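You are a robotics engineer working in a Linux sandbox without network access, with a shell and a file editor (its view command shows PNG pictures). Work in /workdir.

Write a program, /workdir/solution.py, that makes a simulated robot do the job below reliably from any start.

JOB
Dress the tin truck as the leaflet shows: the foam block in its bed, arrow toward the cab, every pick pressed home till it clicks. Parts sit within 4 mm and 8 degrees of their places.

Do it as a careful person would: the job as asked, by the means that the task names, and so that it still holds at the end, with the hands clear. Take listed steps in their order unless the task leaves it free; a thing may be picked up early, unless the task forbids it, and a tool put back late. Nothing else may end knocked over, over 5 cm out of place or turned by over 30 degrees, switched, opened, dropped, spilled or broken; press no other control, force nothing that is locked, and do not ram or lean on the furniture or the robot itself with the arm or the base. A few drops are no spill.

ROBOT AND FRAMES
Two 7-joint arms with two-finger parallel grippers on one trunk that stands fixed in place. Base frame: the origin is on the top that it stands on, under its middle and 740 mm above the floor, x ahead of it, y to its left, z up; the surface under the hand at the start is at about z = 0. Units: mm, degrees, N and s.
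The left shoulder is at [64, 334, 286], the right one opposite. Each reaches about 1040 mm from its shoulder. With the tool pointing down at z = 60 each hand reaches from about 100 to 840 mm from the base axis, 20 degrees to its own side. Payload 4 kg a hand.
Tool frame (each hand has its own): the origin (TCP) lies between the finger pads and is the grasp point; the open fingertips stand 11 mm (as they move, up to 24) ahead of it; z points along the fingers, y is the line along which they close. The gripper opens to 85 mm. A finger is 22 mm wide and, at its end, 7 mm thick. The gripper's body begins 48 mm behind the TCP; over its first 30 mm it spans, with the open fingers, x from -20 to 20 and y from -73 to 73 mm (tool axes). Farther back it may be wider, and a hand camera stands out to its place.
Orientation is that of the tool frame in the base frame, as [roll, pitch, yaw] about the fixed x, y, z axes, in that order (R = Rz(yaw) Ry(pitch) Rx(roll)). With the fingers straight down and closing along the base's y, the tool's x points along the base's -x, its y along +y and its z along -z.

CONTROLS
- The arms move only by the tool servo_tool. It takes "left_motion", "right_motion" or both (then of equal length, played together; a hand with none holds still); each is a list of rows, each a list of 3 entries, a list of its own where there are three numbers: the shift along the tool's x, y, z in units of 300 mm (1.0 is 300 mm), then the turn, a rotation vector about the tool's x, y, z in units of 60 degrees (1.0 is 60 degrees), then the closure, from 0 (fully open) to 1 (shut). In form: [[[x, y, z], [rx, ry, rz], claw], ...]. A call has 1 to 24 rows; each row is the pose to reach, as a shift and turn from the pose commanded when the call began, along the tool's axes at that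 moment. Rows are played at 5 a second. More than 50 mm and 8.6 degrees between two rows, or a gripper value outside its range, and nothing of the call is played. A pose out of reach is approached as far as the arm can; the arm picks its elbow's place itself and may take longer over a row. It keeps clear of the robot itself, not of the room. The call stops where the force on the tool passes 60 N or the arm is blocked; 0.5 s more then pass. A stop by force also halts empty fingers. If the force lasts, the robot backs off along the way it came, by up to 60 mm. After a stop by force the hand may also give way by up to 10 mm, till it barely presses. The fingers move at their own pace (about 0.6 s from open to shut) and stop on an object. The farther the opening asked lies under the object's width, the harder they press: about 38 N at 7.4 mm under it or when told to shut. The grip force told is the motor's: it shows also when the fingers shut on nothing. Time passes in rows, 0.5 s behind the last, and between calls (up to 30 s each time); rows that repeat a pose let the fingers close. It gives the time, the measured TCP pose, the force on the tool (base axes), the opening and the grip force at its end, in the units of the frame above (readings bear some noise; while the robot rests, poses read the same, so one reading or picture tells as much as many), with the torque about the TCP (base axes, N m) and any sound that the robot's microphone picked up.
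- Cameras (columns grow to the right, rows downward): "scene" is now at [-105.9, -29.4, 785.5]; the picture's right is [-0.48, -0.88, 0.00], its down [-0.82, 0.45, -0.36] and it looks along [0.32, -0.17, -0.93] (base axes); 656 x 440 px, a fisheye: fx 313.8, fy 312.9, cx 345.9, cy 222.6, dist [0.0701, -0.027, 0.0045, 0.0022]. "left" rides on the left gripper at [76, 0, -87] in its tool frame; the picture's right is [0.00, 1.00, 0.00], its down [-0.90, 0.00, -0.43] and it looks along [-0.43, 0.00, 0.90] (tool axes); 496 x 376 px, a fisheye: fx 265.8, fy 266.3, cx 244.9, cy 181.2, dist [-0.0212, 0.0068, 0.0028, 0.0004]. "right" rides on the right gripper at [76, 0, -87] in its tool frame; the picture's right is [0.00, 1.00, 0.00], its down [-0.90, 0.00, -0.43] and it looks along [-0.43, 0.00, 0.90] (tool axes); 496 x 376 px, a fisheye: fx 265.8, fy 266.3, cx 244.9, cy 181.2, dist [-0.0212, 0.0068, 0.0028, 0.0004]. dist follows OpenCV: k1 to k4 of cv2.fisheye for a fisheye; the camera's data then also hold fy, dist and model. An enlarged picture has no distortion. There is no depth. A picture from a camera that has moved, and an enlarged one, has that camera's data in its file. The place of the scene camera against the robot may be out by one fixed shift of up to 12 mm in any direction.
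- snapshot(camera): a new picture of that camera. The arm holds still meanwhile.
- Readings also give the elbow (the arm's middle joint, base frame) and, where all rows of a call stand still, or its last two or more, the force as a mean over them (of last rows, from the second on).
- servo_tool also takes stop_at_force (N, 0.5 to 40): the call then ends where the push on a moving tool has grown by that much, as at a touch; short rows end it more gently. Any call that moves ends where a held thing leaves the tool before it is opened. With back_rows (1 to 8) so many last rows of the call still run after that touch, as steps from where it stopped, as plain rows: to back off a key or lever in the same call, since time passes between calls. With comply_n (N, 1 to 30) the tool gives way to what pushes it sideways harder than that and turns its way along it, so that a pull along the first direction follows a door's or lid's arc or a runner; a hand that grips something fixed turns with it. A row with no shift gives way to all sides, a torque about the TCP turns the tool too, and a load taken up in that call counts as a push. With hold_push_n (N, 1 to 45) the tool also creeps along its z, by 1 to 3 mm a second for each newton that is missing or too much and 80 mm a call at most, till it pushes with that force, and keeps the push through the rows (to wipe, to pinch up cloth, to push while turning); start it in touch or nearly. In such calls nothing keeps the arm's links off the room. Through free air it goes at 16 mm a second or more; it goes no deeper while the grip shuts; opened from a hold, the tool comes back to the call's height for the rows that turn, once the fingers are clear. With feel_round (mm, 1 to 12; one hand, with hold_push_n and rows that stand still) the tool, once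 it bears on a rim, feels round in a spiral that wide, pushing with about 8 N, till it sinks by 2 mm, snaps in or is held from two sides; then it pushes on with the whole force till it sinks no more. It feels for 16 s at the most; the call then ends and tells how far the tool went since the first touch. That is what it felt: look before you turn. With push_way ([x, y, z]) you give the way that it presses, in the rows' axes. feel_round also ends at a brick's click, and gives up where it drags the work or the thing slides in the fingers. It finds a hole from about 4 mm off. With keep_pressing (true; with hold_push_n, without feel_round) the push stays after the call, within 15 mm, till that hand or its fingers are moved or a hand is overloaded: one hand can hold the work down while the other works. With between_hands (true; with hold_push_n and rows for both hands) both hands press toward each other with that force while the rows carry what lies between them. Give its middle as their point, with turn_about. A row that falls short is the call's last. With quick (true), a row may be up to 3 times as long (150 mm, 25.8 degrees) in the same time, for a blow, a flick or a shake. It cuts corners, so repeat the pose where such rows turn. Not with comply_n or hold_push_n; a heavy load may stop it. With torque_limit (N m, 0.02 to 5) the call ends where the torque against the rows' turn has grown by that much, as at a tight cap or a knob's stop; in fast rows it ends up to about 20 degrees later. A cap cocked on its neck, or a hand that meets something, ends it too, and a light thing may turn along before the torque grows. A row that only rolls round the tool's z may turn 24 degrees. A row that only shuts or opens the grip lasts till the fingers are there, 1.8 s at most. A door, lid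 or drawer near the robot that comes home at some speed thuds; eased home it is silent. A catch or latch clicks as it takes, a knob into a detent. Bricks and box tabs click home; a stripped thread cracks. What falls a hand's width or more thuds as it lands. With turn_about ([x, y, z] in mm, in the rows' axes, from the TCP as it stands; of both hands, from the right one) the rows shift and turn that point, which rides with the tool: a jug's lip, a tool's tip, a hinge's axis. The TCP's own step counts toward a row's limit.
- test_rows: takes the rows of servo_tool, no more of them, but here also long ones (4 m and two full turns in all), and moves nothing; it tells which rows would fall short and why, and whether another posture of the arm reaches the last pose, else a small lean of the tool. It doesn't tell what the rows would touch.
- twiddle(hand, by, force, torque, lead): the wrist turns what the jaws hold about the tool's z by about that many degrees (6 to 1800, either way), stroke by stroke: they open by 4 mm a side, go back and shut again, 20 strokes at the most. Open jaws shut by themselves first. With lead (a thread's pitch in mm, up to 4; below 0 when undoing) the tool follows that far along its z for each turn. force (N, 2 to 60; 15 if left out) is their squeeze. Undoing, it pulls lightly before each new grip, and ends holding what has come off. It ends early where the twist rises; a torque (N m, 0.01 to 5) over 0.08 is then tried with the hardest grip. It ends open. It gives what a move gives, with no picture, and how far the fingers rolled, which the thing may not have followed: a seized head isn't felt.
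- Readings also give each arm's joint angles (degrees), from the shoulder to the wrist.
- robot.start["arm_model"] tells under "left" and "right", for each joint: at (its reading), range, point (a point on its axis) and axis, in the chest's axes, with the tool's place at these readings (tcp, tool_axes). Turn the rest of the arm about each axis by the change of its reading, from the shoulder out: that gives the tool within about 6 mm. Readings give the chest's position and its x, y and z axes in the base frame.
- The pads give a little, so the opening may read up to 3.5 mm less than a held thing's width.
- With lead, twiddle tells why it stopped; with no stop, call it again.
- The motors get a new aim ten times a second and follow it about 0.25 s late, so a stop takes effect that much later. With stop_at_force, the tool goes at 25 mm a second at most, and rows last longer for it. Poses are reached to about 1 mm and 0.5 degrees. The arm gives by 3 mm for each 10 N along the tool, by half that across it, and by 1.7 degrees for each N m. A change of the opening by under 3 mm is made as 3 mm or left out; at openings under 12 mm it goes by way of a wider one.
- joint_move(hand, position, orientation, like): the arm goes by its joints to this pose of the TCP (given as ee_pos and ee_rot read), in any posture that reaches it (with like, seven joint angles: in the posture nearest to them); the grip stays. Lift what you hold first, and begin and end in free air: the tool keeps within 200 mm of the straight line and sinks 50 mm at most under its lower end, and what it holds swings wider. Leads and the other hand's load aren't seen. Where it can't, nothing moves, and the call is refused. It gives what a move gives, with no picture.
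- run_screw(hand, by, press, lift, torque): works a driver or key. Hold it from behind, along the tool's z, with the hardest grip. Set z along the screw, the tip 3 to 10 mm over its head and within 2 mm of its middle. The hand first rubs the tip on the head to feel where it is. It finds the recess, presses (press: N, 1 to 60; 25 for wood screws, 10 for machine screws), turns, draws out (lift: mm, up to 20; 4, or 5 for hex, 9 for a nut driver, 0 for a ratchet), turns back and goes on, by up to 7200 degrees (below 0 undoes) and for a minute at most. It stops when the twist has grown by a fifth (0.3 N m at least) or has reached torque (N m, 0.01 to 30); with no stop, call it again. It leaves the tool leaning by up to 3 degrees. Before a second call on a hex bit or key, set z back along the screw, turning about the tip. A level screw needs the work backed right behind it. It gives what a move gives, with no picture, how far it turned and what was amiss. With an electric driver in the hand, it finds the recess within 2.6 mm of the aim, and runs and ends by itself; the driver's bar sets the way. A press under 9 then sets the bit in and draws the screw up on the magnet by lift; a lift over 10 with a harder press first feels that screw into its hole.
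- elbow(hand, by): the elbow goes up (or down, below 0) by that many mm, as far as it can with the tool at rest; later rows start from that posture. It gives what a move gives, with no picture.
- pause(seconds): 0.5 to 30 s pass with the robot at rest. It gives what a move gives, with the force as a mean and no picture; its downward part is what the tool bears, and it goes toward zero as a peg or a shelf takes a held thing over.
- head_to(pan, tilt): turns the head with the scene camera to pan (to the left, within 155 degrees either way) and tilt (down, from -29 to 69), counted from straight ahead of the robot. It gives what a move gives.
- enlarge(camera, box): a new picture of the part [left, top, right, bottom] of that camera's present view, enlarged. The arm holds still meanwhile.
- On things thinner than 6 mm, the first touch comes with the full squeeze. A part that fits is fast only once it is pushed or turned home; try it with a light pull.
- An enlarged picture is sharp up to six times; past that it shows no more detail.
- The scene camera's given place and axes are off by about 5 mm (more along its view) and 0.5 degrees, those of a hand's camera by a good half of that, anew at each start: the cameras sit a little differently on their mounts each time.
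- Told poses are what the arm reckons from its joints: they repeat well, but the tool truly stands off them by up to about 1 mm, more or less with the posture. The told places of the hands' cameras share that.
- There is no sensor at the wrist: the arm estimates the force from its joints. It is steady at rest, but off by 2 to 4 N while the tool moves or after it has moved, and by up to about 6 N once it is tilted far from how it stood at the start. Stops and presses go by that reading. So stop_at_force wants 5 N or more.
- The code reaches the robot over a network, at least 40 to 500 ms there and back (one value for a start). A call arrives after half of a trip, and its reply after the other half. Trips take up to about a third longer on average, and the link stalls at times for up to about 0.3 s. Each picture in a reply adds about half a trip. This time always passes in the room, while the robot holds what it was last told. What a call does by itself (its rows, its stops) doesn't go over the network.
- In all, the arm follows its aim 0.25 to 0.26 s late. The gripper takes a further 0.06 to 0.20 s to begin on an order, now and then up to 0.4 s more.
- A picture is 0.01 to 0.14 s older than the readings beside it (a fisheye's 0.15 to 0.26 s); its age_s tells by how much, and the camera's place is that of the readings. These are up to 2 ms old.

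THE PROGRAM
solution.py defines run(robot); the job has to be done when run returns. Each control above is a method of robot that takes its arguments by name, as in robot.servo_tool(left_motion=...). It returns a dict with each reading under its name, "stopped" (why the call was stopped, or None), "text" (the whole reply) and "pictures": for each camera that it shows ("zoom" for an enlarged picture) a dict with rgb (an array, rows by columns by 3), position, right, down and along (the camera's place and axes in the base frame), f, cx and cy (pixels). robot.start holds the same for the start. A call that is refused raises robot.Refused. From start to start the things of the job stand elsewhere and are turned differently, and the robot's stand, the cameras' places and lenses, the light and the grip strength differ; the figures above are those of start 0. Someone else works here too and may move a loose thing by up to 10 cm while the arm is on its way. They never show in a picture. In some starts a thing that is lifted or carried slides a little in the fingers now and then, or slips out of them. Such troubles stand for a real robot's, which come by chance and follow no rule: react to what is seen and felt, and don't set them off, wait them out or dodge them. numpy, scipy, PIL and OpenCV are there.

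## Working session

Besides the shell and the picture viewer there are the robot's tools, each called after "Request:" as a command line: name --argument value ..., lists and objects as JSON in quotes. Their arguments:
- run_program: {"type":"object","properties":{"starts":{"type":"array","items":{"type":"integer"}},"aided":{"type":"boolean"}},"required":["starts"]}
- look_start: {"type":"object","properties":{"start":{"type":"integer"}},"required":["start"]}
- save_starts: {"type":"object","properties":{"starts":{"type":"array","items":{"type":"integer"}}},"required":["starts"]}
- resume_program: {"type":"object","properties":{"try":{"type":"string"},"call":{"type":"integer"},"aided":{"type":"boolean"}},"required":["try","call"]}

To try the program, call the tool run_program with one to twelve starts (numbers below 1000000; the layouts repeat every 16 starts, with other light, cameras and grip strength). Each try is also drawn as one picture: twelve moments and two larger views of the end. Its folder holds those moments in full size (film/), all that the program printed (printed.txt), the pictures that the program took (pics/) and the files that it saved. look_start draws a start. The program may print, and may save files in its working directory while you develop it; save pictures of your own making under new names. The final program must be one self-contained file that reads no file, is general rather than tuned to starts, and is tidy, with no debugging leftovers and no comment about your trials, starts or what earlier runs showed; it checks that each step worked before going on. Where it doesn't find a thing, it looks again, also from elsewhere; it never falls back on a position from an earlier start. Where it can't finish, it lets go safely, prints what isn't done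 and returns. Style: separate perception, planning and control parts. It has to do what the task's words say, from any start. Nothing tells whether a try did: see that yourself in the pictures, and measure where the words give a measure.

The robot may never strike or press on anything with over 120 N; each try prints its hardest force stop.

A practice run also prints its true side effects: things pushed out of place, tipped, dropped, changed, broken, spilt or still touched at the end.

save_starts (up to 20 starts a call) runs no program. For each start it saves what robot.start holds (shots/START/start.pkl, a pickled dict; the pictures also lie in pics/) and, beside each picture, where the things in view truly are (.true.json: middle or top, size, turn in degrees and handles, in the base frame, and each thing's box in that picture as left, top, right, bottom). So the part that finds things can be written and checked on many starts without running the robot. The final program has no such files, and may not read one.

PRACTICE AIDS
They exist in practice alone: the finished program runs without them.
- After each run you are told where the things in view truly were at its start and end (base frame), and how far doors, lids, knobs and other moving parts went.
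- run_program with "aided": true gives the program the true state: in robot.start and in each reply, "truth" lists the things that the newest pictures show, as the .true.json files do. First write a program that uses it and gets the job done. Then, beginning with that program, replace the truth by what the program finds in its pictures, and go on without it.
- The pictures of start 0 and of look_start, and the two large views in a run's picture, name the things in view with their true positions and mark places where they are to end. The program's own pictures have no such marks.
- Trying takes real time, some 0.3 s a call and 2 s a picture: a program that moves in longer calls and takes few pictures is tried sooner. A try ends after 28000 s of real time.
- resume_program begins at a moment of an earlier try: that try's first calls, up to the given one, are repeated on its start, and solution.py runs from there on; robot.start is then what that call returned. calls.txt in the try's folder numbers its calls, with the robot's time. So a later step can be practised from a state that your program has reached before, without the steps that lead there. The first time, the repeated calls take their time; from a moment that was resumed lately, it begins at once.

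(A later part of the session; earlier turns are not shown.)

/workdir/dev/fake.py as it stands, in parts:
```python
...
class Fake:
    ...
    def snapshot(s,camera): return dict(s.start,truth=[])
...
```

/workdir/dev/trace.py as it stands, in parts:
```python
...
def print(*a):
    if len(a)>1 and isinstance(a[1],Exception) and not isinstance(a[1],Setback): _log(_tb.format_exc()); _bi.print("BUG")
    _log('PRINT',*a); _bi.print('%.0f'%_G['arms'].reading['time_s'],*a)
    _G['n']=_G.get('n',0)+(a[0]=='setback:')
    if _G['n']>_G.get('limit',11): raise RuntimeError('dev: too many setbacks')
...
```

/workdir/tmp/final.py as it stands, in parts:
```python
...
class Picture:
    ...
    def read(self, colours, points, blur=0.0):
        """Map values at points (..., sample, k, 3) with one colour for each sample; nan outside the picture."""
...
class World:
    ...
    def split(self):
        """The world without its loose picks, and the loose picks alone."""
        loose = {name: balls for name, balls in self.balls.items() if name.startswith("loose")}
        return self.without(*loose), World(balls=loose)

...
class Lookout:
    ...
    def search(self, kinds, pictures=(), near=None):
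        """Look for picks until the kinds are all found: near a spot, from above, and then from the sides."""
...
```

```bash
cd /workdir; cat src/44_picks.py; grep -n "no free way" -B8 runs/038_start102/log.txt | cut -c1-190
```

```text
# =============================================================================
# Perception: the picks
# =============================================================================

CLEAR, SURE, LIKELY, UNSEEN = 0.6, 0.48, 0.36, 0.3    # scores of a pick, and of its parts that no picture shows
EDGE_ON = 0.25                                        # the sine of the angle under which a flat head shows no face
SEATED_SLACK = (3, 3, 3, 2, 2, 30)                    # of a pick that stands in a hole, in mm and degrees


@dataclass(eq=False)
class Pick:
    kind: Kind
    frame: np.ndarray
    score: float = 0.0
    spread: float = 9.0    # how far its head or tip may be off

    @property
    def head(self):
        return place(self.frame, self.kind.head * Z)

    @property
    def tip(self):
        return place(self.frame, self.kind.tip)

    @property
    def middle(self):
        return place(self.frame, (self.kind.top - self.kind.foot) / 2 * Z)

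    @property
    def standing(self):
        """Whether it is upright, as it can only be in a hole."""
        return self.frame[2, 2] > 0.95

    @property
    def balls(self):
        return place_balls(self.frame, self.kind.balls)

    def toppled(self):
        """The pick as it comes to lie when it is let go with its lower end on the table."""
        rest, along = max(self.kind.girth / 2, 5), unit(self.frame[:3, 2] * (1, 1, 0) + 1e-6 * X)
        height = -self.kind.foot if self.tip[2] < self.head[2] else self.kind.head
        pivot = place(self.frame, height * Z) * (1, 1, 0) + rest * Z
        return Pick(self.kind, frame_along(along, pivot, np.cross(Z, along)) @ shift(-height * Z))

    def overlaps(self, other):
        return (np.linalg.norm(self.head - other.head) < 25 or apart(self.frame, other.frame)[0] < 10
                or np.linalg.norm(self.middle - other.middle) < 12)


def in_view(kind, frame, picture, screens):
    """Which of a pick's outline samples neither the screens, the robot nor its own head hide."""
    offsets = kind.outline.contour(frame, picture.eye)[0] - picture.eye
    rays, distance = unit(offsets), np.linalg.norm(offsets, axis=-1)
    free = screens.plus(robot=picture.robot_balls).depth(picture.eye, rays) > distance - 3
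    head = place_balls(frame, kind.balls[kind.balls[:, 3] > 10])
    if len(head):
        free &= (ball_depth(head, picture.eye, rays) > distance) | (kind.outline.part == "head")
    if kind is SIGN:
        board = World({"board": (frame, SIGN_BOARD)})
        free &= (board.depth(picture.eye, rays) > distance) | (kind.outline.part == "head")
    if kind.flat:
        free &= (np.abs(rays @ frame[:3, 1]) > EDGE_ON) | (kind.outline.part == "stem")
    return free


def pick_score(kind, views, inset=1.5):
    """How well a pick shows in (picture, frames, samples in view) triples: 1 at best."""
    stem = kind.outline.part == "stem"
    total, count = 0.2 * UNSEEN, 0.2
    for picture, frames, free in views:
        inside, outside = edge_values(kind.outline, frames, picture, np.where(stem, inset, 2.5 if kind is SIGN else 5))
        value = inside - np.where(stem | (kind is SIGN), 1, 0.6) * outside
        seen = np.isfinite(value) & free
        total, count = total + np.where(seen, value, 0), count + seen
    return (total / count) @ np.where(stem, kind.stem_share / stem.sum(), (1 - kind.stem_share) / (~stem).sum())


def edge_offsets(outline, frame, picture, reach):
    """For each sample: its place, its outward direction, how far out the edge is seen, and how clearly."""
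    points, normals = outline.contour(frame, picture.eye)
    steps = np.linspace(-1, 1, 29) * (reach + 1.5 + 1.5 * outline.slack[:, None])
    values = picture.read(outline.colour, points[:, None] + normals[:, None] * steps[..., None])
    seen = np.isfinite(values).all(1)
    values, rows = np.nan_to_num(values), np.arange(len(points))
    total = np.cumsum(values - 0.5, 1)
    run = total - np.minimum(np.minimum.accumulate(total, 1), 0)
    last = run.argmax(1)
    after = np.minimum(last + 1, 28)
    spacing = steps[:, 1] - steps[:, 0]
    share = (values[rows, last] - 0.5) / np.maximum(values[rows, last] - values[rows, after], 1e-3)
    clear = np.clip(run[rows, last] * spacing / 0.8, 0, 1) * (last < 27) * seen
    return points, normals, steps[rows, last] + np.clip(share, 0, 1) * spacing, clear


def fit_pick(kind, guess, pictures, screens, drift, handle=None, slack=(15, 15, 15, 20, 20, 30),
             reaches=(7, 5, 3, 2, 1.5, 1)):
    """Fit a pick to the edges in the pictures.

    `drift` is how far each camera may be off. `slack` is how far the guess may be off, along and about the axes
    of `handle`. The colours may show a flat pick's stem and head somewhat swollen or shrunk.
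    """
    handle = guess @ shift(kind.head * Z) if handle is None else handle
    slacks = [(off, off, off, 0.4, 1.5) for off in np.broadcast_to(drift, len(pictures))]
    prior = 1 / np.concatenate([slack, *slacks]) ** 2
    parts = (kind.outline.part[:, None] == ["stem", "head"]) & kind.flat
    steps, frame = np.zeros(len(prior)), guess
    for reach in reaches:
        rows = []
        for index, picture in enumerate(pictures):
            own, swell = np.split(6 + 5 * index + np.arange(5), [3])
            points, normals, offset, clear = edge_offsets(kind.outline, shift(steps[own]) @ frame, picture, reach)
            slope = np.zeros((len(points), len(steps)))
            slope[:, :3], slope[:, own], slope[:, swell] = normals @ handle[:3, :3], normals, parts
            slope[:, 3:6] = np.radians(np.cross(points - place(handle, steps[:3]), normals) @ handle[:3, :3])
            noise = np.hypot(kind.outline.slack, 0.4 / picture.pixels_per_mm(points[0]))
            rows.append((slope, offset - parts @ steps[swell], clear * in_view(kind, frame, picture, screens), noise))
        slopes, offsets, clear, noise = map(np.concatenate, zip(*rows))
        change = np.zeros(len(steps))
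        for tolerance in (reach, reach / 2, reach / 4, reach / 4):
            weight = clear / noise ** 2 / (1 + (offsets - slopes @ change) ** 2 / (noise ** 2 + tolerance ** 2)) ** 2
            information = (slopes.T * weight) @ slopes + np.diag(prior)
            change = np.linalg.solve(information, slopes.T @ (weight * offsets) - prior * steps)
        steps += change
        frame = handle @ nudge(steps[:6]) @ inverse(handle) @ guess
    views = [(picture, shift(offset) @ frame, in_view(kind, frame, picture, screens))
             for picture, offset in zip(pictures, steps[6:].reshape(-1, 5)[:, :3])]
    ends = place(inverse(handle) @ frame, [kind.tip, kind.head * Z])
    levers = [np.hstack([np.eye(3), np.radians(np.cross(np.eye(3), end)).T]) for end in ends]
    covariance = np.linalg.inv(information)[:6, :6]
    spread = np.sqrt(max(np.linalg.eigvalsh(lever @ covariance @ lever.T)[-1] for lever in levers))
    return Pick(kind, frame, float(pick_score(kind, views)), float(spread))


def best_fit(fitted, kind, guess):
    """The best of the fits from several starts along the stem: a flat pick has few edges that run across it."""
    fits = [fitted(guess @ shift(step * Z)) for step in ((0, -5, 5, -10, 10) if kind.flat else (0,))]
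    return max(fits, key=lambda fit: fit.score - 0.004 * np.linalg.norm(fit.frame[:3, 3] - guess[:3, 3]))


def resting_pick(kind, guess, pictures, screens, drift, **options):
    """Fit a pick; its score suffers if it would float in the air or sink into something."""
    pick = fit_pick(kind, guess, pictures, screens, drift, **options)
    balls = pick.balls
    gaps = screens.gaps(balls)
    sunk = -min(gaps[kind.balls[:, 2] > 0].min(), (balls[:, 2] - balls[:, 3]).min())
    pick.score -= 0.01 * (max(0, sunk - 3 * drift - 3) + max(0, gaps.min() - 3 * drift - 3))
    if kind is SIGN and not any(shows_lettering(pick.frame, picture) for picture in pictures):
        pick.score -= 0.25
    return pick


def settled(pick, pictures, screens, drift):
    """The better fit of a flat pick that is nearly level on the table: it rests on its collar and its head."""
    kind, along = pick.kind, unit(pick.frame[:3, 2] * (1, 1, 0))
    if not kind.flat or pick.middle[2] > 20:
        return pick
    collar = 4.5 if kind is SIGN else 7
    frame = frame_along(along + (kind.girth / 2 - collar) / kind.top * Z, pick.frame[:3, 3] * (1, 1, 0) + collar * Z,
                        np.cross(Z, along))
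    level = (10, 0.3, 10, 0.2, 10, 1)
    fit = best_fit(lambda start: fit_pick(kind, start, pictures, screens, drift, slack=level), kind, frame)
    return fit if fit.score > pick.score - 0.04 else pick


def shows_lettering(frame, picture):
    """Whether the middle of the sign's nearer face is lighter than its black borders."""
    face = 2.5 * np.sign(place(inverse(frame), picture.eye)[1])
    points = place(frame, grid(np.arange(-24, 25), [face], SIGN.head + np.array([-9, 0, 9]))).reshape(-1, 3, 3)
    low, middle, high = look_up(picture.map("light"), picture.project(points)).mean(0)
    return middle - max(low, high) > 0.12


@functools.lru_cache(maxsize=None)
def attitudes(count, rolls, sweep=180):
    """Turns whose z axes are spread evenly over all directions; x is level at the first roll."""
    height, heading = 1 - (2 * np.arange(count) + 1) / count, np.arange(count) * 137.508
    frames = turn(Z, heading) @ turn(X, np.degrees(np.arccos(height)))
    return (frames[:, None] @ turn(Z, np.arange(rolls) * sweep / rolls)).reshape(-1, 4, 4)


def rough_scores(kind, frames, pictures):
    return pick_score(kind, [(picture, frames, True) for picture in pictures], 2.8)


def frames_through(kind, anchor, height, pictures):
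    """The likeliest frames of a pick whose axis, at `height`, passes through `anchor`."""
    frames = shift(anchor) @ attitudes(*((1500, 3) if kind.flat else (500, 1))) @ shift(-height * Z)
    frames = frames[place(frames, [kind.tip, kind.top * Z])[..., 2].min(1) > -12]
    scores = rough_scores(kind, frames, pictures) + 0.03 * frames[:, 2, 2] * (not kind.flat)
    for _ in range(3):
        best = frames[scores.argmax()]
        scores[angle_between(frames[:, :3, 2], best[:3, 2]) < 12] = -1
        yield best


def peaks(picture, colour, size):
    """Pixels at which a patch of a colour, about `size` pixels in radius, stands out, and by how much."""
    shrink = max(1, int(size / 4))
    small = cv2.resize(picture.map(colour), None, fx=1 / shrink, fy=1 / shrink, interpolation=cv2.INTER_AREA)
    if colour == "black":    # fill in the lettering
        small = cv2.morphologyEx(small, cv2.MORPH_CLOSE, np.ones((3, 3)))
    patch, round_it = (cv2.GaussianBlur(small, (0, 0), share * size / shrink) for share in (0.55, 1.3))
    response = 2 * (patch - round_it)
    rows, columns = np.nonzero((response >= cv2.dilate(response, np.ones((7, 7)))) & (response > 0.2))
    return zip((np.column_stack([columns, rows]) + 0.5) * shrink - 0.5, response[rows, columns])


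def anchors(colour, radius, rest, pictures, screens, plausible):
    """Points at which the pictures agree on a patch of a colour, the best first; `rest` is its usual height."""
    heights, found = np.arange(4, 230, 4.0), []
    sizes = {picture: radius * picture.pixels_per_mm(picture.aim(rest)) for picture in pictures}
    for picture in pictures:
        for pixel, response in peaks(picture, colour, sizes[picture]):
            points = picture.on_level(np.tile(pixel, (len(heights), 1)), heights[:, None])
            total, count = np.zeros(len(heights)), np.full(len(heights), 0.3)
            for other in pictures:
                share = other.sees(points, 3) * unit(other.eye - points)[:, 2] ** 2
                if share.any():
                    share *= shows(other, points, screens, 3)
                    blurred = other.map(colour, 0.3 * sizes[other])
                    total += share * np.nan_to_num(look_up(blurred, other.project(points)))
                    count += share
            agreement = total / count + 0.1 * np.exp(-((heights - rest) / 15) ** 2)
            best = agreement.argmax()
            if shows(picture, points[best, None], screens, 0)[0] and unit(picture.eye - points[best])[2] > 0.25:
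                found.append((agreement[best] * np.sqrt(response) * (1 if picture.lens is None else 0.8), points[best]))
    points = []
    for _, point in sorted(found, key=lambda item: -item[0]):
        if all(np.linalg.norm(point - other) > 22 for other in points) and plausible(point):
            points.append(point)
    return points


def shows(picture, points, screens, border=5):
    """Whether points lie in a picture and none of the screens stands well in front of them."""
    offsets = points - picture.eye
    depth = screens.depth(picture.eye, unit(offsets))
    return picture.sees(points, border) & (depth > np.linalg.norm(offsets, axis=-1) - 45)


def clearest(pictures, point, screens, count=4):
    """The pictures that show a point best."""
    seeing = [picture for picture in pictures if shows(picture, point[None], screens)[0]]
    return sorted(seeing, key=lambda picture: -picture.pixels_per_mm(point) * unit(picture.eye - point)[2])[:count]


def candidates(kind, count, pictures, screens, seats, plausible, drift, known):
    """Picks of a kind that the pictures may show: standing in one of the seats, or at a patch of colour."""
    found = []
    for seat in seats:
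        frames = seat[None]
        if kind.flat:
            frames = (seat @ shift(grid([-6, 0, 6], [-6, 0, 6], [0]))[:, None] @ turn(Z, ROLLS[:12])).reshape(-1, 4, 4)
        showing = clearest(pictures, place(seat, kind.head * Z), screens)
        scores = rough_scores(kind, frames, showing) if showing else np.zeros(1)
        if scores.max() > 0.2:
            found.append(resting_pick(kind, frames[scores.argmax()], showing, screens, drift, slack=SEATED_SLACK))
    rest = 5 if kind.flat else kind.girth / 2
    patch = 20 if kind is SIGN else 13 if kind.flat else 0.45 * kind.girth
    searches = [(kind.colour, patch, rest, kind.head), ("stem", 6, rest + 2, 3)]
    for colour, radius, rest, height in searches[:1 if kind is SIGN else 2]:
        tries = count + (7 if kind is SIGN else 3)
        for anchor in anchors(colour, radius, rest, pictures, screens, plausible):
            clear = [pick for pick in distinct(found, known) if pick.score > CLEAR]
            if len(clear) >= count or not tries:
                break
            if all(ball_room(pick.balls, np.array([[*anchor, 0]])) > 8 for pick in clear + known):
                showing, tries = clearest(pictures, anchor, screens), tries - 1
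                found += [resting_pick(kind, frame, showing, screens, drift)
                          for frame in (frames_through(kind, anchor, height, showing) if showing else ())]
    return [pick for pick in found if pick.score > LIKELY and plausible(pick.head)]


def distinct(picks, known=()):
    """The best of the picks, without those that stand for the same thing as a better or a known one."""
    kept = []
    for pick in sorted(picks, key=lambda pick: -pick.score):
        if not any(pick.overlaps(other) for other in [*kept, *known]):
            kept.append(pick)
    return kept


def find_picks(wanted, pictures, screens, seats, plausible, drift, known=()):
    """As many as can be found of the `wanted` kinds, other than the `known` picks."""
    found, chosen = [], []
    for kind in sorted(set(wanted), key=SEARCH_ORDER.index):
        clear = [pick for pick in found if pick.score > CLEAR]
        found += candidates(kind, wanted.count(kind), pictures, screens, seats, plausible, drift, [*known, *clear])
    for pick in sorted(found, key=lambda pick: -pick.score):
        if sum(other.kind is pick.kind for other in chosen) < wanted.count(pick.kind):
            chosen += distinct([pick], [*known, *chosen])
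    return chosen
427-1126.8 #588 p109 plant 9
428-1126.8 #588 p109  examine <green leaf [ 241. -424.    7.] ax[-74 -67  -2] s0.78 sp2.7 err[-3.5 -1.4  1.4] dt0(t91) dyaw0>
429-1131.0 #591 p110   park left
430-1145.3 #598 p111  = examine (<green leaf [ 243. -423.    6.] ax[-74 -67  -2] s0.77 sp0.7 err[-1.9  0.1  0. ] dt0(t91) dyaw0>,()) 
431-1145.3 #598 p111  = best_taking <left <stem z62 lean-100 bite2.1 op22> c3.5 dep[0. 0. 0.]> 
432-1145.3 #598 p111  take <green leaf [ 243. -423.    6.] ax[-74 -67  -2] s0.77 sp0.7 err[-1.9  0.1  0. ] dt0(t91) dyaw0> <left <stem z62 lean-100 bite2.1 op22> c3.5 dep[0. 0. 0.]> ()
433-1149.8 #599 p111     . l [469.7 272.8 419.3] F [-1.9 -1.6  0.9] gap 22.0 0.0  
434-1149.8 #599 p111   park right
435:1159.2 #603 p111  !! take no free way for the left arm
436:1159.2 #603 p111 !! plant no free way for the left arm
437:1159.2 #603 p111 PRINT setback: no free way for the left arm
--
486-1278.4 #659 p120    . l [ 390.1 -161.1  278. ] F [-0.5  0.2  0.5] gap 14.0 0.0  
487-1280.3 #660 p120 plant 10
488-1280.3 #660 p120  examine <green leaf [ 243. -423.    6.] ax[-74 -67  -2] s0.77 sp0.7 err[-1.9  0.1  0. ] dt0(t91) dyaw0>
489-1291.3 #667 p122  = examine (<green leaf [ 246. -422.    6.] ax[-74 -67  -2] s0.77 sp0.8 err[ 1.   0.9 -0.1] dt0(t91) dyaw0>,()) 
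490-1291.3 #667 p122  = best_taking <left <stem z62 lean-100 bite2.0 op22> c3.6 dep[0. 0. 0.]> 
491-1291.3 #667 p122  take <green leaf [ 246. -422.    6.] ax[-74 -67  -2] s0.77 sp0.8 err[ 1.   0.9 -0.1] dt0(t91) dyaw0> <left <stem z62 lean-100 bite2.0 op22> c3.6 dep[0. 0. 0.]> ()
492-1295.5 #668 p122     . l [ 386.2 -149.1  314.4] F [-2.6  0.1  1. ] gap 22.0 0.1  
493-1295.5 #668 p122   park right
494:1301.6 #669 p122  !! take no free way for the left arm
495:1301.6 #669 p122 !! plant no free way for the left arm
496:1301.6 #669 p122 PRINT setback: no free way for the left arm
```

```bash
cd /workdir; cat src/73_shifting.py | sed -n 1,75p; python - <<'EOF'
import glob,re,numpy as np
rows=[]
for f in sorted(glob.glob('/workdir/runs/03[0-8]*/log.txt')+glob.glob('/workdir/runs/02[5-9]*/log.txt')):
    L=open(f).read().split('\n')
    for i,l in enumerate(L):
        if re.search(r' measure$',l):
            fits=[];j=i+1
            while 'inhand' in L[j]:
                m=re.search(r'<(\w+ ?\w*) \[.*? s(-?[\d.]+) sp([\d.]+)(?: err\[(.*?)\])?',L[j]); fits.append((float(m[2]),float(m[3]),m[1],m[4])); j+=1
            if fits: rows.append((max(fits),'insert' in L[j],f[14:27],i))
for k in ('blossom','pumpkin','leaf','sign'):
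    for ins in (True,False):
        R=[r for r in rows if k in r[0][2] and r[1]==ins]
        if R: print(k,ins,len(R),'score',np.percentile([r[0][0] for r in R],[0,2,10,50]).round(2),'spread',np.percentile([r[0][1] for r in R],[50,90,98,100]).round(1))
for r in sorted(rows,key=lambda r:-r[0][1])[:14]: print(r)
EOF
```

```text
# =============================================================================
# The job: making room for the hands
# =============================================================================

class Shifter:
    """Frees a pick: rolls the truck off it and back again, pushes the long rack a little away, or drags it out."""

    def __init__(self, arms, scene, pilot, lookout):
        self.arms, self.scene, self.pilot, self.lookout = arms, scene, pilot, lookout
        self.rolled = 0.0      # how far the robot has pushed the truck forward
        self.shoved = False    # whether it has pushed the rack

    def best_hand(self, planner, scene, *task):
        """The hand for which a planner finds the best pose, and that pose (None if there is none)."""
        choices = {hand: planner(scene, hand, self.arms.joints(hand), *task) for hand in HANDS}
        hand = min(HANDS, key=lambda hand: choices[hand][1])
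        return hand, choices[hand][0]

    def may_roll(self, distance):
        """Whether the truck can be pushed that far, and back to its place afterwards."""
        scene, back = self.scene, -self.rolled - distance
        return (can_push(scene, "truck", distance * scene.frames["truck"][:3, 0])
                and self.best_hand(pushing_pose, scene, distance)[1] is not None
                and (abs(back) < 30 or self.best_hand(pushing_pose, scene.rolled(distance), back)[1] is not None))

    def roll(self, distance):
        """Push the truck forward or back with the fingertips, and see where it stops."""
        arms, before = self.arms, self.scene.frames["truck"]
        hand, touch = self.best_hand(pushing_pose, self.scene, distance)
        if touch is None:
            raise NoWay("no way to push the truck")
        start, end = (shift(way * before[:3, 0]) @ touch for way in (-np.sign(distance) * PUSH_RUN_UP, distance))
        arms.set_gap(hand, 0)
        self.pilot.go(hand, start, [end])
        arms.slide(hand, end, row_mm=3, stop_at_force=10)
        pushed = (arms.tool(hand) - touch)[:3, 3] @ before[:3, 0]
        arms.slide(hand, shift(-np.sign(distance) * PUSH_RUN_UP * before[:3, 0]) @ arms.tool(hand))
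        self.scene.frames = self.scene.rolled(pushed).frames
        self.rolled += pushed
        if self.scene.free_holes():
            self.follow_roll()

    def follow_roll(self, hands=HANDS):
        """See where the truck stands after a push, meant or not."""
        before = self.scene.frames["truck"]
        try:
            self.lookout.look_at_foam(hands)
        finally:
            self.rolled += place(inverse(before), self.scene.frames["truck"][:3, 3])[0]

    def roll_back(self):
        if abs(self.rolled) > 12:
            self.roll(-self.rolled)
        if abs(self.rolled) > 30:
            raise Setback("the truck is not back in its place")

    def shoves(self, pick):
        """The steps by which the long rack may be pushed away from a pick."""
        rack = self.scene.frames.get("long rack")
        if self.shoved or rack is None:
            return []
        step = -SHOVE * np.sign(place(inverse(rack), pick.middle)[1]) * rack[:3, 1]
        return [step] if can_push(self.scene, "long rack", step) else []

    def shove(self, step):
        """Push the long rack aside with the sides of the fingers, and see where it stops."""
        arms, (hand, start) = self.arms, self.best_hand(shoving_pose, self.scene, step)
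        if start is None:
            raise NoWay("no way to push the rack")
        rack = World({"rack": (self.scene.frames["long rack"], LONG_RACK)})
        touch = shift(unit(step) * rack.room(place_balls(start, hand_balls(SHOVE_GAP)), table=False)) @ start
        arms.set_gap(hand, SHOVE_GAP)
        self.pilot.go(hand, start @ shift(-STAND_OFF * Z), [start])
        if arms.slide(hand, start, row_mm=3, stop_at_force=7):
            arms.slide(hand, start @ shift(-STAND_OFF * Z))
blossom True 113 score [0.66 0.69 0.71 0.74] spread [1.2 1.5 1.9 2. ]
blossom False 95 score [0.54 0.55 0.57 0.62] spread [1.6 4.  4.2 4.2]
pumpkin True 44 score [0.42 0.45 0.53 0.66] spread [1.2 1.6 1.8 1.8]
pumpkin False 29 score [0.43 0.43 0.47 0.59] spread [2.2 2.9 3.5 3.8]
leaf True 96 score [0.43 0.47 0.5  0.59] spread [1.2 1.7 2.6 3.2]
leaf False 103 score [0.16 0.17 0.53 0.68] spread [1.3 3.1 4.4 5.7]
sign True 22 score [0.42 0.42 0.43 0.63] spread [1.2 2.4 3.1 3.5]
sign False 2 score [0.68 0.68 0.69 0.74] spread [1.  1.1 1.1 1.1]
((0.22, 5.7, 'red leaf', ' 53.6  26.6 -19.2'), False, '032_start71/l', 403)
((0.69, 4.6, 'red leaf', ' 0.6 -0.6  1.1'), False, '032_start89/l', 363)
((0.2, 4.4, 'red leaf', '-26.8 -10.4 -12.8'), False, '032_start71/l', 509)
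((0.62, 4.2, 'yellow blossom', '-0.8 -0.6  0.2'), False, '028_start67/l', 226)
((0.54, 4.2, 'purple blossom', ' 0.8  0.2 -0.8'), False, '032_start69/l', 213)
((0.58, 4.2, 'orange blossom', ' 2.5 -2.8 -1.7'), False, '032_start70/l', 100)
((0.63, 4.2, 'orange blossom', '-0.4  0.1 -1.1'), False, '032_start76/l', 103)
((0.59, 4.2, 'red leaf', '1.1 1.2 2.2'), False, '033_start81/l', 338)
((0.56, 4.2, 'purple blossom', '-0.4 -1.4  0.6'), False, '033_start87/l', 259)
((0.63, 4.1, 'purple blossom', '-0.8 -0.9  1.8'), False, '028_start67/l', 130)
((0.61, 4.1, 'yellow blossom', '-0.2 -0.2  1. '), False, '033_start79/l', 237)
((0.58, 4.1, 'purple blossom', '-1.6  0.3  1.8'), False, '038_start102/', 147)
((0.17, 4.0, 'red leaf', ' 26.2   4.4 -40.1'), False, '032_start71/l', 422)
((0.26, 4.0, 'red leaf', ' 40.8  20.2 -24.3'), False, '032_start71/l', 439)
```

```bash
cd /workdir; export OMP_NUM_THREADS=1; sed -n '/^class Camera/,/def project/p' src/40_picture.py; grep -n "class Grip" -A28 src/54_grips.py; cat > solution.py <<'EOF'
import pickle
def run(robot):
    out=dict(start={k:v for k,v in robot.start.items() if k!='pictures'})
    r=robot.snapshot(camera='left'); out['r']={k:v for k,v in r.items() if k!='pictures'}
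    print([(t['name'][:8],t['centre'],t['tilt'],t['yaw']) for t in r.get('truth',[]) if 'size' in t and ('purple' in t['name'] or 'foam' in t['name'] or 'tin' in t['name'])])
    pickle.dump(out,open('r.pkl','wb'))
EOF
```

```text
class Camera:
    name: str
    mount: np.ndarray = field(default_factory=lambda: np.eye(4))      # its true place, from its told one
    grey: np.ndarray = field(default_factory=lambda: np.zeros(2))     # the chroma that it gives the table


class Picture:
    """A picture with its camera's place and lens, and the robot's parts (as balls) that may hide things in it."""

    def __init__(self, data, camera, robot_balls):
        self.rgb, self.camera, self.robot_balls = np.asarray(data["rgb"]), camera, robot_balls
        axes = Rotation.from_matrix(np.array([data["right"], data["down"], data["along"]], float).T).as_matrix()
        self.told = pose(axes, data["position"])
        self.focal = np.array([data["f"], data.get("fy", data["f"])], float)
        self.middle = np.array([data["cx"], data["cy"]], float)
        self.lens = np.array(data["dist"]) if data.get("model") == "fisheye" else None
        self.size = np.array(self.rgb.shape[1::-1])

    @property
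    def frame(self):
        return self.told @ self.camera.mount

    @property
    def eye(self):
        return self.frame[:3, 3]

    def _lens_factor(self, angle):
        return np.polyval(np.append(self.lens[::-1], 1), angle * angle)

    def project(self, points, frame=None):
11:class Grip:
12-    """A way to hold a pick."""
13-    part: str             # "stem", a round "head", or the "face" of a flat one
14-    tool: np.ndarray      # the tool's pose in the pick's frame
15-    width: float          # of what lies between the fingers
16-    opening: float        # of the fingers as they come
17-    bite: float           # how far the fingertips reach past the middle of that
18-    cost: float
19-
20-    @property
21-    def release(self):
22-        """The opening that lets the pick go."""
23-        return max(self.width + 6, 14)
24-
25-    @property
26-    def middle(self):
27-        """The middle of what is gripped, in the tool frame."""
28-        return (fingertip(self.width) - self.bite) * Z
29-
30-
31-@dataclass(eq=False)
32-class Taking:
33-    hand: str
34-    grip: Grip
35-    departure: np.ndarray    # the shifts that bring the pick clear
36-    cost: float
37-
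38-
39-@dataclass(eq=False)
```

Request:
resume_program --try "037_start101" --call 305 --aided true

```text
start 101: the program ran to its end; ended at 795 s after 1 calls; force stops 0; side effects: dt mauve is still touched; picture: runs/040_start101/film.png
truly, at the start (base frame, mm): bare tin truck middle [247.0, -160.0, 124.0], turned 90.0 degrees; floral foam block middle [508.0, -574.0, 56.0], turned -4.0 degrees; orange blossom pick middle [380.0, -394.0, 23.0], turned -2.0 degrees; orange blossom pick middle [579.0, -113.0, 23.0], turned 62.0 degrees; purple blossom pick middle [544.0, -359.0, 23.0], turned -171.0 degrees; purple blossom pick middle [481.0, 239.0, 23.0], turned -41.0 degrees; yellow blossom pick middle [567.0, -224.0, 23.0], turned 115.0 degrees; short red leaf pick middle [245.0, -755.0, 6.0], turned -52.0 degrees; short red leaf pick middle [329.0, 122.0, 6.0], turned 101.0 degrees; tall green leaf pick middle [210.0, -535.0, 6.0], turned 164.0 degrees; tall green leaf pick middle [595.0, -426.0, 5.0], turned 58.0 degrees; pink pumpkin pick middle [372.0, -550.0, 51.0], turned 90.0 degrees; cream pumpkin pick middle [597.0, 59.0, 26.0], turned -5.0 degrees; black sign pick middle [297.0, -550.0, 69.0], turned 90.0 degrees; bare truck rear wheels middle [248.0, -302.0, 40.0], turned to -0.0 degrees (shut 0.0, open 360.0); square pick rack middle [335.0, -550.0, 17.0], turned 90.0 degrees
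truly, at the end (base frame, mm): bare tin truck middle [251.0, -176.0, 124.0], turned 92.0 degrees; floral foam block middle [257.0, -308.0, 102.0], turned 92.0 degrees; orange blossom pick middle [213.0, -331.0, 138.0], turned -137.0 degrees; orange blossom pick middle [301.0, -276.0, 138.0], turned -148.0 degrees; purple blossom pick middle [286.0, -359.0, 298.0], turned 176.0 degrees; purple blossom pick middle [481.0, 239.0, 23.0], turned -41.0 degrees; yellow blossom pick middle [567.0, -224.0, 23.0], turned 115.0 degrees; short red leaf pick middle [245.0, -755.0, 6.0], turned -52.0 degrees; short red leaf pick middle [329.0, 122.0, 6.0], turned 101.0 degrees; tall green leaf pick middle [210.0, -535.0, 6.0], turned 164.0 degrees; tall green leaf pick middle [595.0, -426.0, 5.0], turned 58.0 degrees; pink pumpkin pick middle [372.0, -550.0, 51.0], turned 90.0 degrees; cream pumpkin pick middle [597.0, 59.0, 26.0], turned -5.0 degrees; black sign pick middle [297.0, -550.0, 69.0], turned 90.0 degrees; bare truck rear wheels middle [256.0, -318.0, 40.0], turned to -21.7 degrees (shut 0.0, open 360.0); square pick rack middle [335.0, -550.0, 17.0], turned 90.0 degrees
truly, parts that move: bare truck rear wheels turns from 0 (shut) to 360 (open) degrees: -0 at the start, -21.7 to 2.3 on the way, -21.7 at the end; bare truck front wheels turns from 0 (shut) to 360 (open) degrees: -0 at the start, -20.8 to 0.2 on the way, -20.8 at the end
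[('bare tin', [251.0, -176.0, 124.0], 0, 92.0), ('floral f', [257.0, -308.0, 102.0], 0, 92.0), ('purple b', [286.0, -359.0, 298.0], 30, 176.0), ('purple b', [481.0, 239.0, 23.0], 90, -41.0)]
```

```bash
cd /workdir; wc -l src/*; cat src/76_planting*
```

```text
    32 src/00_head.py
    94 src/10_geometry.py
    91 src/20_robot.py
   159 src/30_things.py
   161 src/40_picture.py
   277 src/42_large.py
   292 src/44_picks.py
    93 src/46_scene.py
   183 src/50_world.py
   111 src/52_views.py
   289 src/54_grips.py
    96 src/56_room.py
   133 src/60_control.py
    68 src/62_moves.py
   219 src/70_looking.py
   123 src/72_foam.py
    98 src/73_shifting.py
   177 src/74_handling.py
   243 src/76_planting.py
    90 src/80_job.py
  3029 total
# =============================================================================
# The job: planting the picks
# =============================================================================

FEELING_OFFSETS = [(0, 0), (2.5, 0), (-2.5, 0), (0, 2.5), (0, -2.5)]
AWKWARD = 8.0       # a taking that costs more is worth making room for
ARM_GIVE = 0.3      # mm for each newton along the tool


class Planter:
    """Fetches picks and presses them into the foam."""

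    def __init__(self, arms, scene, pilot, lookout, shifter):
        self.arms, self.scene, self.pilot, self.lookout, self.shifter = arms, scene, pilot, lookout, shifter
        self.handler = Handler(arms, scene, pilot, lookout)
        self.tried = []    # for the present hole: the spots of the picks that were gone for
        self.grasped = []  # and the tool poses at which they were grasped
        self.goes = 0      # with the pick that is in the hand

    def begin(self):
        self.tried, self.grasped, self.pilot.used = [], [], []

    def choose_pick(self, kind):
        if not any(pick.kind is kind for pick in self.scene.loose):
            self.lookout.search([kind])
        picks = [pick for pick in self.scene.loose if pick.kind is kind]
        if not picks:
            raise Setback(f"no {kind.name} is to be found")
        pick = min(picks, key=lambda pick: sum(np.linalg.norm(pick.middle - spot) < 40 for spot in self.tried)
                   - pick.score)
        self.tried.append(pick.middle)
        return pick

    def best_taking(self, scene, pick, index):
        """The best way to take a pick for its hole in some scene; None if there is none."""
        world = scene.lacking(pick).world()
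        options = takings(world, pick)
        for option in options:
            tool = pick.frame @ option.grip.tool
            option.cost += 5 * sum(np.dot(apart(tool, earlier), (1, 0.6)) < 15 for earlier in self.grasped)
        relay = Relay(world, pick.kind, scene.hole(index), self.arms.postures())
        return relay.best(sorted(options, key=lambda option: option.cost))[0]

    def make_room(self, pick, index, taking):
        """Move something if that makes a pick much easier to take; tells whether it did."""
        def cost_in(scene, step=0 * Z):
            option = self.best_taking(scene.lacking(pick), replace(pick, frame=shift(step) @ pick.frame), index)
            return np.inf if option is None else option.cost

        plans = [(cost_in(self.scene.rolled(distance)) + 0.03 * abs(distance), self.shifter.roll, distance)
                 for distance in ROLL_DISTANCES if self.shifter.may_roll(distance)]
        plans += [(cost_in(self.scene.pushed("long rack", step)) + 1, self.shifter.shove, step)
                  for step in self.shifter.shoves(pick)]
        plans += [(cost_in(self.scene, step) + 2, functools.partial(self.shifter.drag, pick), step)
                  for step in self.shifter.drags(pick)]
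        plans += [(cost_in(self.scene.lacking(other)) + 2, self.lay_aside, other) for other in self.scene.loose
                  if other is not pick and ball_room(other.balls, pick.balls) < 60]
        for cost, action, subject in sorted(plans, key=lambda plan: plan[0])[:3]:
            if cost < (np.inf if taking is None else taking.cost - 3):
                with contextlib.suppress(NoWay):
                    action(subject)
                    return True
        return False

    def lay_aside(self, pick):
        pick, pictures = self.lookout.examine(pick)
        options = takings(self.scene.lacking(pick).world(), pick)
        if not options:
            raise NoWay(f"no way to take the {pick.kind.name}")
        self.handler.take(pick, options[0], pictures)
        self.handler.put_down()

    def fetch(self, pick, pictures, index):
        """Take up a pick in a grip that leads to its hole."""
        taking = self.best_taking(self.scene, pick, index)
        for _ in range(2):
            if taking is not None and taking.cost < AWKWARD or not self.make_room(pick, index, taking):
                break
            pick, pictures = self.lookout.examine(pick)
            taking = self.best_taking(self.scene, pick, index)
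        if taking is None:
            raise NoWay(f"no way to bring the {pick.kind.name} to its hole")
        self.grasped.append(pick.frame @ taking.grip.tool)
        self.handler.take(pick, taking, pictures)

    def regrip(self, index):
        """Pass the pick on until a hand holds it in a grip that suits the hole."""
        handler = self.handler
        for _ in range(4):
            relay = Relay(self.scene.world(), handler.kind, self.scene.hole(index), self.arms.postures())
            taking, following = relay.best([Taking(handler.hand, handler.grip, None, 0.0)])
            if taking is None:
                break
            if not following:
                return
            handler.hand_over(following[0])
        handler.put_down()
        raise Setback("the grip does not lead to the hole")

    def insertion(self, index):
        hand, kind, grip = self.handler.hand, self.handler.kind, self.handler.grip
        way = best_insertion(self.scene.world(), hand, kind, grip, self.scene.hole(index), self.arms.joints(hand))
        if way is None:
            raise NoWay("the grip does not suit the hole")
        return way

    def plan_showing(self, frame):
        """Where to hold the pick near its insertion so that both cameras see it, and the space needed from there."""
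        scene, handler, plans = self.scene, self.handler, []
        tools, costs = showing_poses(scene.world(), scene.table, handler.kind, handler.grip, frame)
        for _ in range(8):
            goal, cost = self.pilot.choose(handler.hand, tools, costs, margin=12)
            if goal is None or len(plans) == 3:
                break
            needed = self.pilot.sweep(handler.hand, between(goal, frame @ handler.grip.tool, (0, 0.5, 1)))
            view, view_cost = handler.best_view(goal, needed)
            if view is not None:
                plans.append((cost + view_cost, goal, needed))
            costs = np.where(apart(tools, goal)[0] < 70, np.inf, costs)
        if not plans:
            raise NoWay("no room over the hole")
        return min(plans, key=lambda plan: plan[0])[1:]

    def show(self, index):
        """Hold the pick near its hole as it will go in, under both cameras; tells whether they see the foam's rings."""
        handler, hand, frame = self.handler, self.handler.hand, self.insertion(index).frame
        goal, needed = self.plan_showing(frame)
        self.pilot.go(hand, goal, [frame @ handler.grip.tool])
        handler.check_hold()
        handler.watch(needed)
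        return self.lookout.follow_foam(hand) or self.lookout.follow_foam(OTHER[hand])

    def aim(self, index):
        """Measure both the hole and the pick in the hand."""
        if not self.show(index):
            self.lookout.look_at_foam([OTHER[self.handler.hand]])
            self.show(index)
        self.handler.measure()

    def insert(self, index):
        """Feel the stem into its hole; gives the insertion."""
        arms, way = self.arms, self.insertion(index)
        hand, kind, grip = self.handler.hand, self.handler.kind, self.handler.grip

        def tool(depth, aside=(0, 0)):
            return way.frame @ shift((*aside, kind.foot - depth)) @ grip.tool

        self.pilot.go(hand, tool(-50), [tool(kind.foot)])
        if arms.slide(hand, tool(-12), row_mm=12, stop_at_force=12):
            arms.slide(hand, shift(40 * Z) @ arms.tool(hand), row_mm=15)
            self.lookout.look_at_foam([OTHER[hand]])
            raise Setback(f"the {kind.name} met something over its hole")
        clear = -5
        for aside in FEELING_OFFSETS:
            arms.slide(hand, tool(clear, aside), row_mm=4, stop_at_force=8)
            self.handler.check_hold()
            if not arms.slide(hand, tool(9, aside), row_mm=0.8, stop_at_force=5):
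                if kind.flat and self.lookout.foam_has_left(hand):    # it has swivelled and pushed the truck away
                    break
                arms.slide(hand, tool(min(kind.foot - way.short, kind.foot - 7), aside), row_mm=2, stop_at_force=8)
                self.handler.check_hold()
                return replace(way, frame=way.frame @ shift((*aside, 0)))
            clear = min(clear, tool(0)[2, 3] - arms.tool(hand)[2, 3] - 5)
            arms.slide(hand, tool(clear - 1, aside), row_mm=6)
        arms.slide(hand, tool(-50), row_mm=15)
        self.shifter.follow_roll([OTHER[hand]])
        raise Setback(f"the {kind.name} missed its hole")

    def push_home(self, hand, home):
        """Push down to the tool pose `home`, harder and harder; tells whether the pick clicked or is all the way in."""
        arms, rest = self.arms, self.arms.force(hand)[2]
        arms.slide(hand, shift(-2.5 * Z) @ home, row_mm=2, stop_at_force=22)
        for _ in range(9):
            if arms.has_heard("snap") or arms.force(hand)[2] - rest > 31:
                break
            arms.slide(hand, shift(-1.5 * Z) @ arms.tool(hand))
        push, short = arms.force(hand)[2] - rest, arms.tool(hand)[2, 3] - home[2, 3]
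        arms.slide(hand, shift(ARM_GIVE * max(push - 2, 0) * Z) @ arms.tool(hand))
        return arms.has_heard("snap") or push > 31 and abs(short) < 1.5

    def press_flat(self, index, way):
        """Push a leaf or the sign home in the grip, and use the hold to set the foam in the middle of the bed."""
        arms, handler, hand = self.arms, self.handler, self.handler.hand
        if not self.push_home(hand, way.frame @ handler.grip.tool):
            handler.check_hold()
            arms.slide(hand, shift(75 * Z) @ arms.tool(hand), row_mm=3, stop_at_force=12)
            self.shifter.follow_roll([OTHER[hand]])
            raise Setback(f"the {handler.kind.name} did not click")
        bed = self.scene.bed()
        astray = (place(inverse(bed), handler.held().frame[:3, 3]) - HOLES[index])[1]
        if 1.2 < abs(astray) < BED_PLAY + 2:
            arms.slide(hand, shift(-astray * bed[:3, 1]) @ arms.tool(hand), row_mm=1, stop_at_force=6)
            self.scene.frames["foam"] = shift(-astray * bed[:3, 1]) @ self.scene.frames["foam"]
        handler.let_go()

    def press_round(self, pick, index):
        """Press with the fingertips on the head of a round pick that stands in its hole."""
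        tools, costs, gap = pressing_poses(pick.kind, self.scene.hole(index))
        world = self.scene.lacking(pick).world()
        choices = {hand: best_pose(world, hand, self.arms.joints(hand), tools, costs, hand_balls(gap), 3)
                   for hand in HANDS}
        hand = min(HANDS, key=lambda hand: choices[hand][1])
        home, short = choices[hand][0], pick.frame[2, 3] - self.scene.hole(index)[2, 3]
        if home is None:
            raise NoWay(f"no room to press the {pick.kind.name}")
        self.pilot.go(hand, shift(50 * Z) @ home, [home])
        self.arms.set_gap(hand, gap)
        self.arms.slide(hand, shift((max(short, 8) + 4) * Z) @ home, row_mm=12, stop_at_force=12)
        clicked = self.push_home(hand, home)
        self.arms.slide(hand, shift(50 * Z) @ home)
        if not clicked:
            raise Setback(f"the {pick.kind.name} did not click")
        self.scene.loose.remove(pick)

    def stands_in(self, pick, index):
        local = inverse(self.scene.hole(index)) @ pick.frame
        return np.hypot(*local[:2, 3]) < 6 and local[2, 3] < 19 and pick.standing

    def plant(self, index):
        """One go at a hole, from whatever state the last one left."""
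        kind, handler = LEAFLET[index][0], self.handler
        self.goes += 1
        if handler.kind is kind and self.goes <= 3:
            handler.check_hold()
        elif handler.kind is not None:
            handler.put_down()
        self.arms.sounds.clear()
        if handler.kind is None:
            self.goes = 1
            standing = [pick for pick in self.scene.loose if pick.kind is kind and self.stands_in(pick, index)]
            pick, pictures = self.lookout.examine(standing[0] if standing else self.choose_pick(kind))
            if self.stands_in(pick, index) and not kind.flat:
                return self.press_round(pick, index)
            self.fetch(pick, pictures, index)
        self.regrip(index)
        self.aim(index)
        self.arms.sounds.clear()
        way = self.insert(index)
        if kind.flat:
            return self.press_flat(index, way)
        handler.let_go()
        self.scene.loose.append(Pick(kind, shift(max(way.short, 5) * Z) @ way.frame))
        self.press_round(self.scene.loose[-1], index)
```

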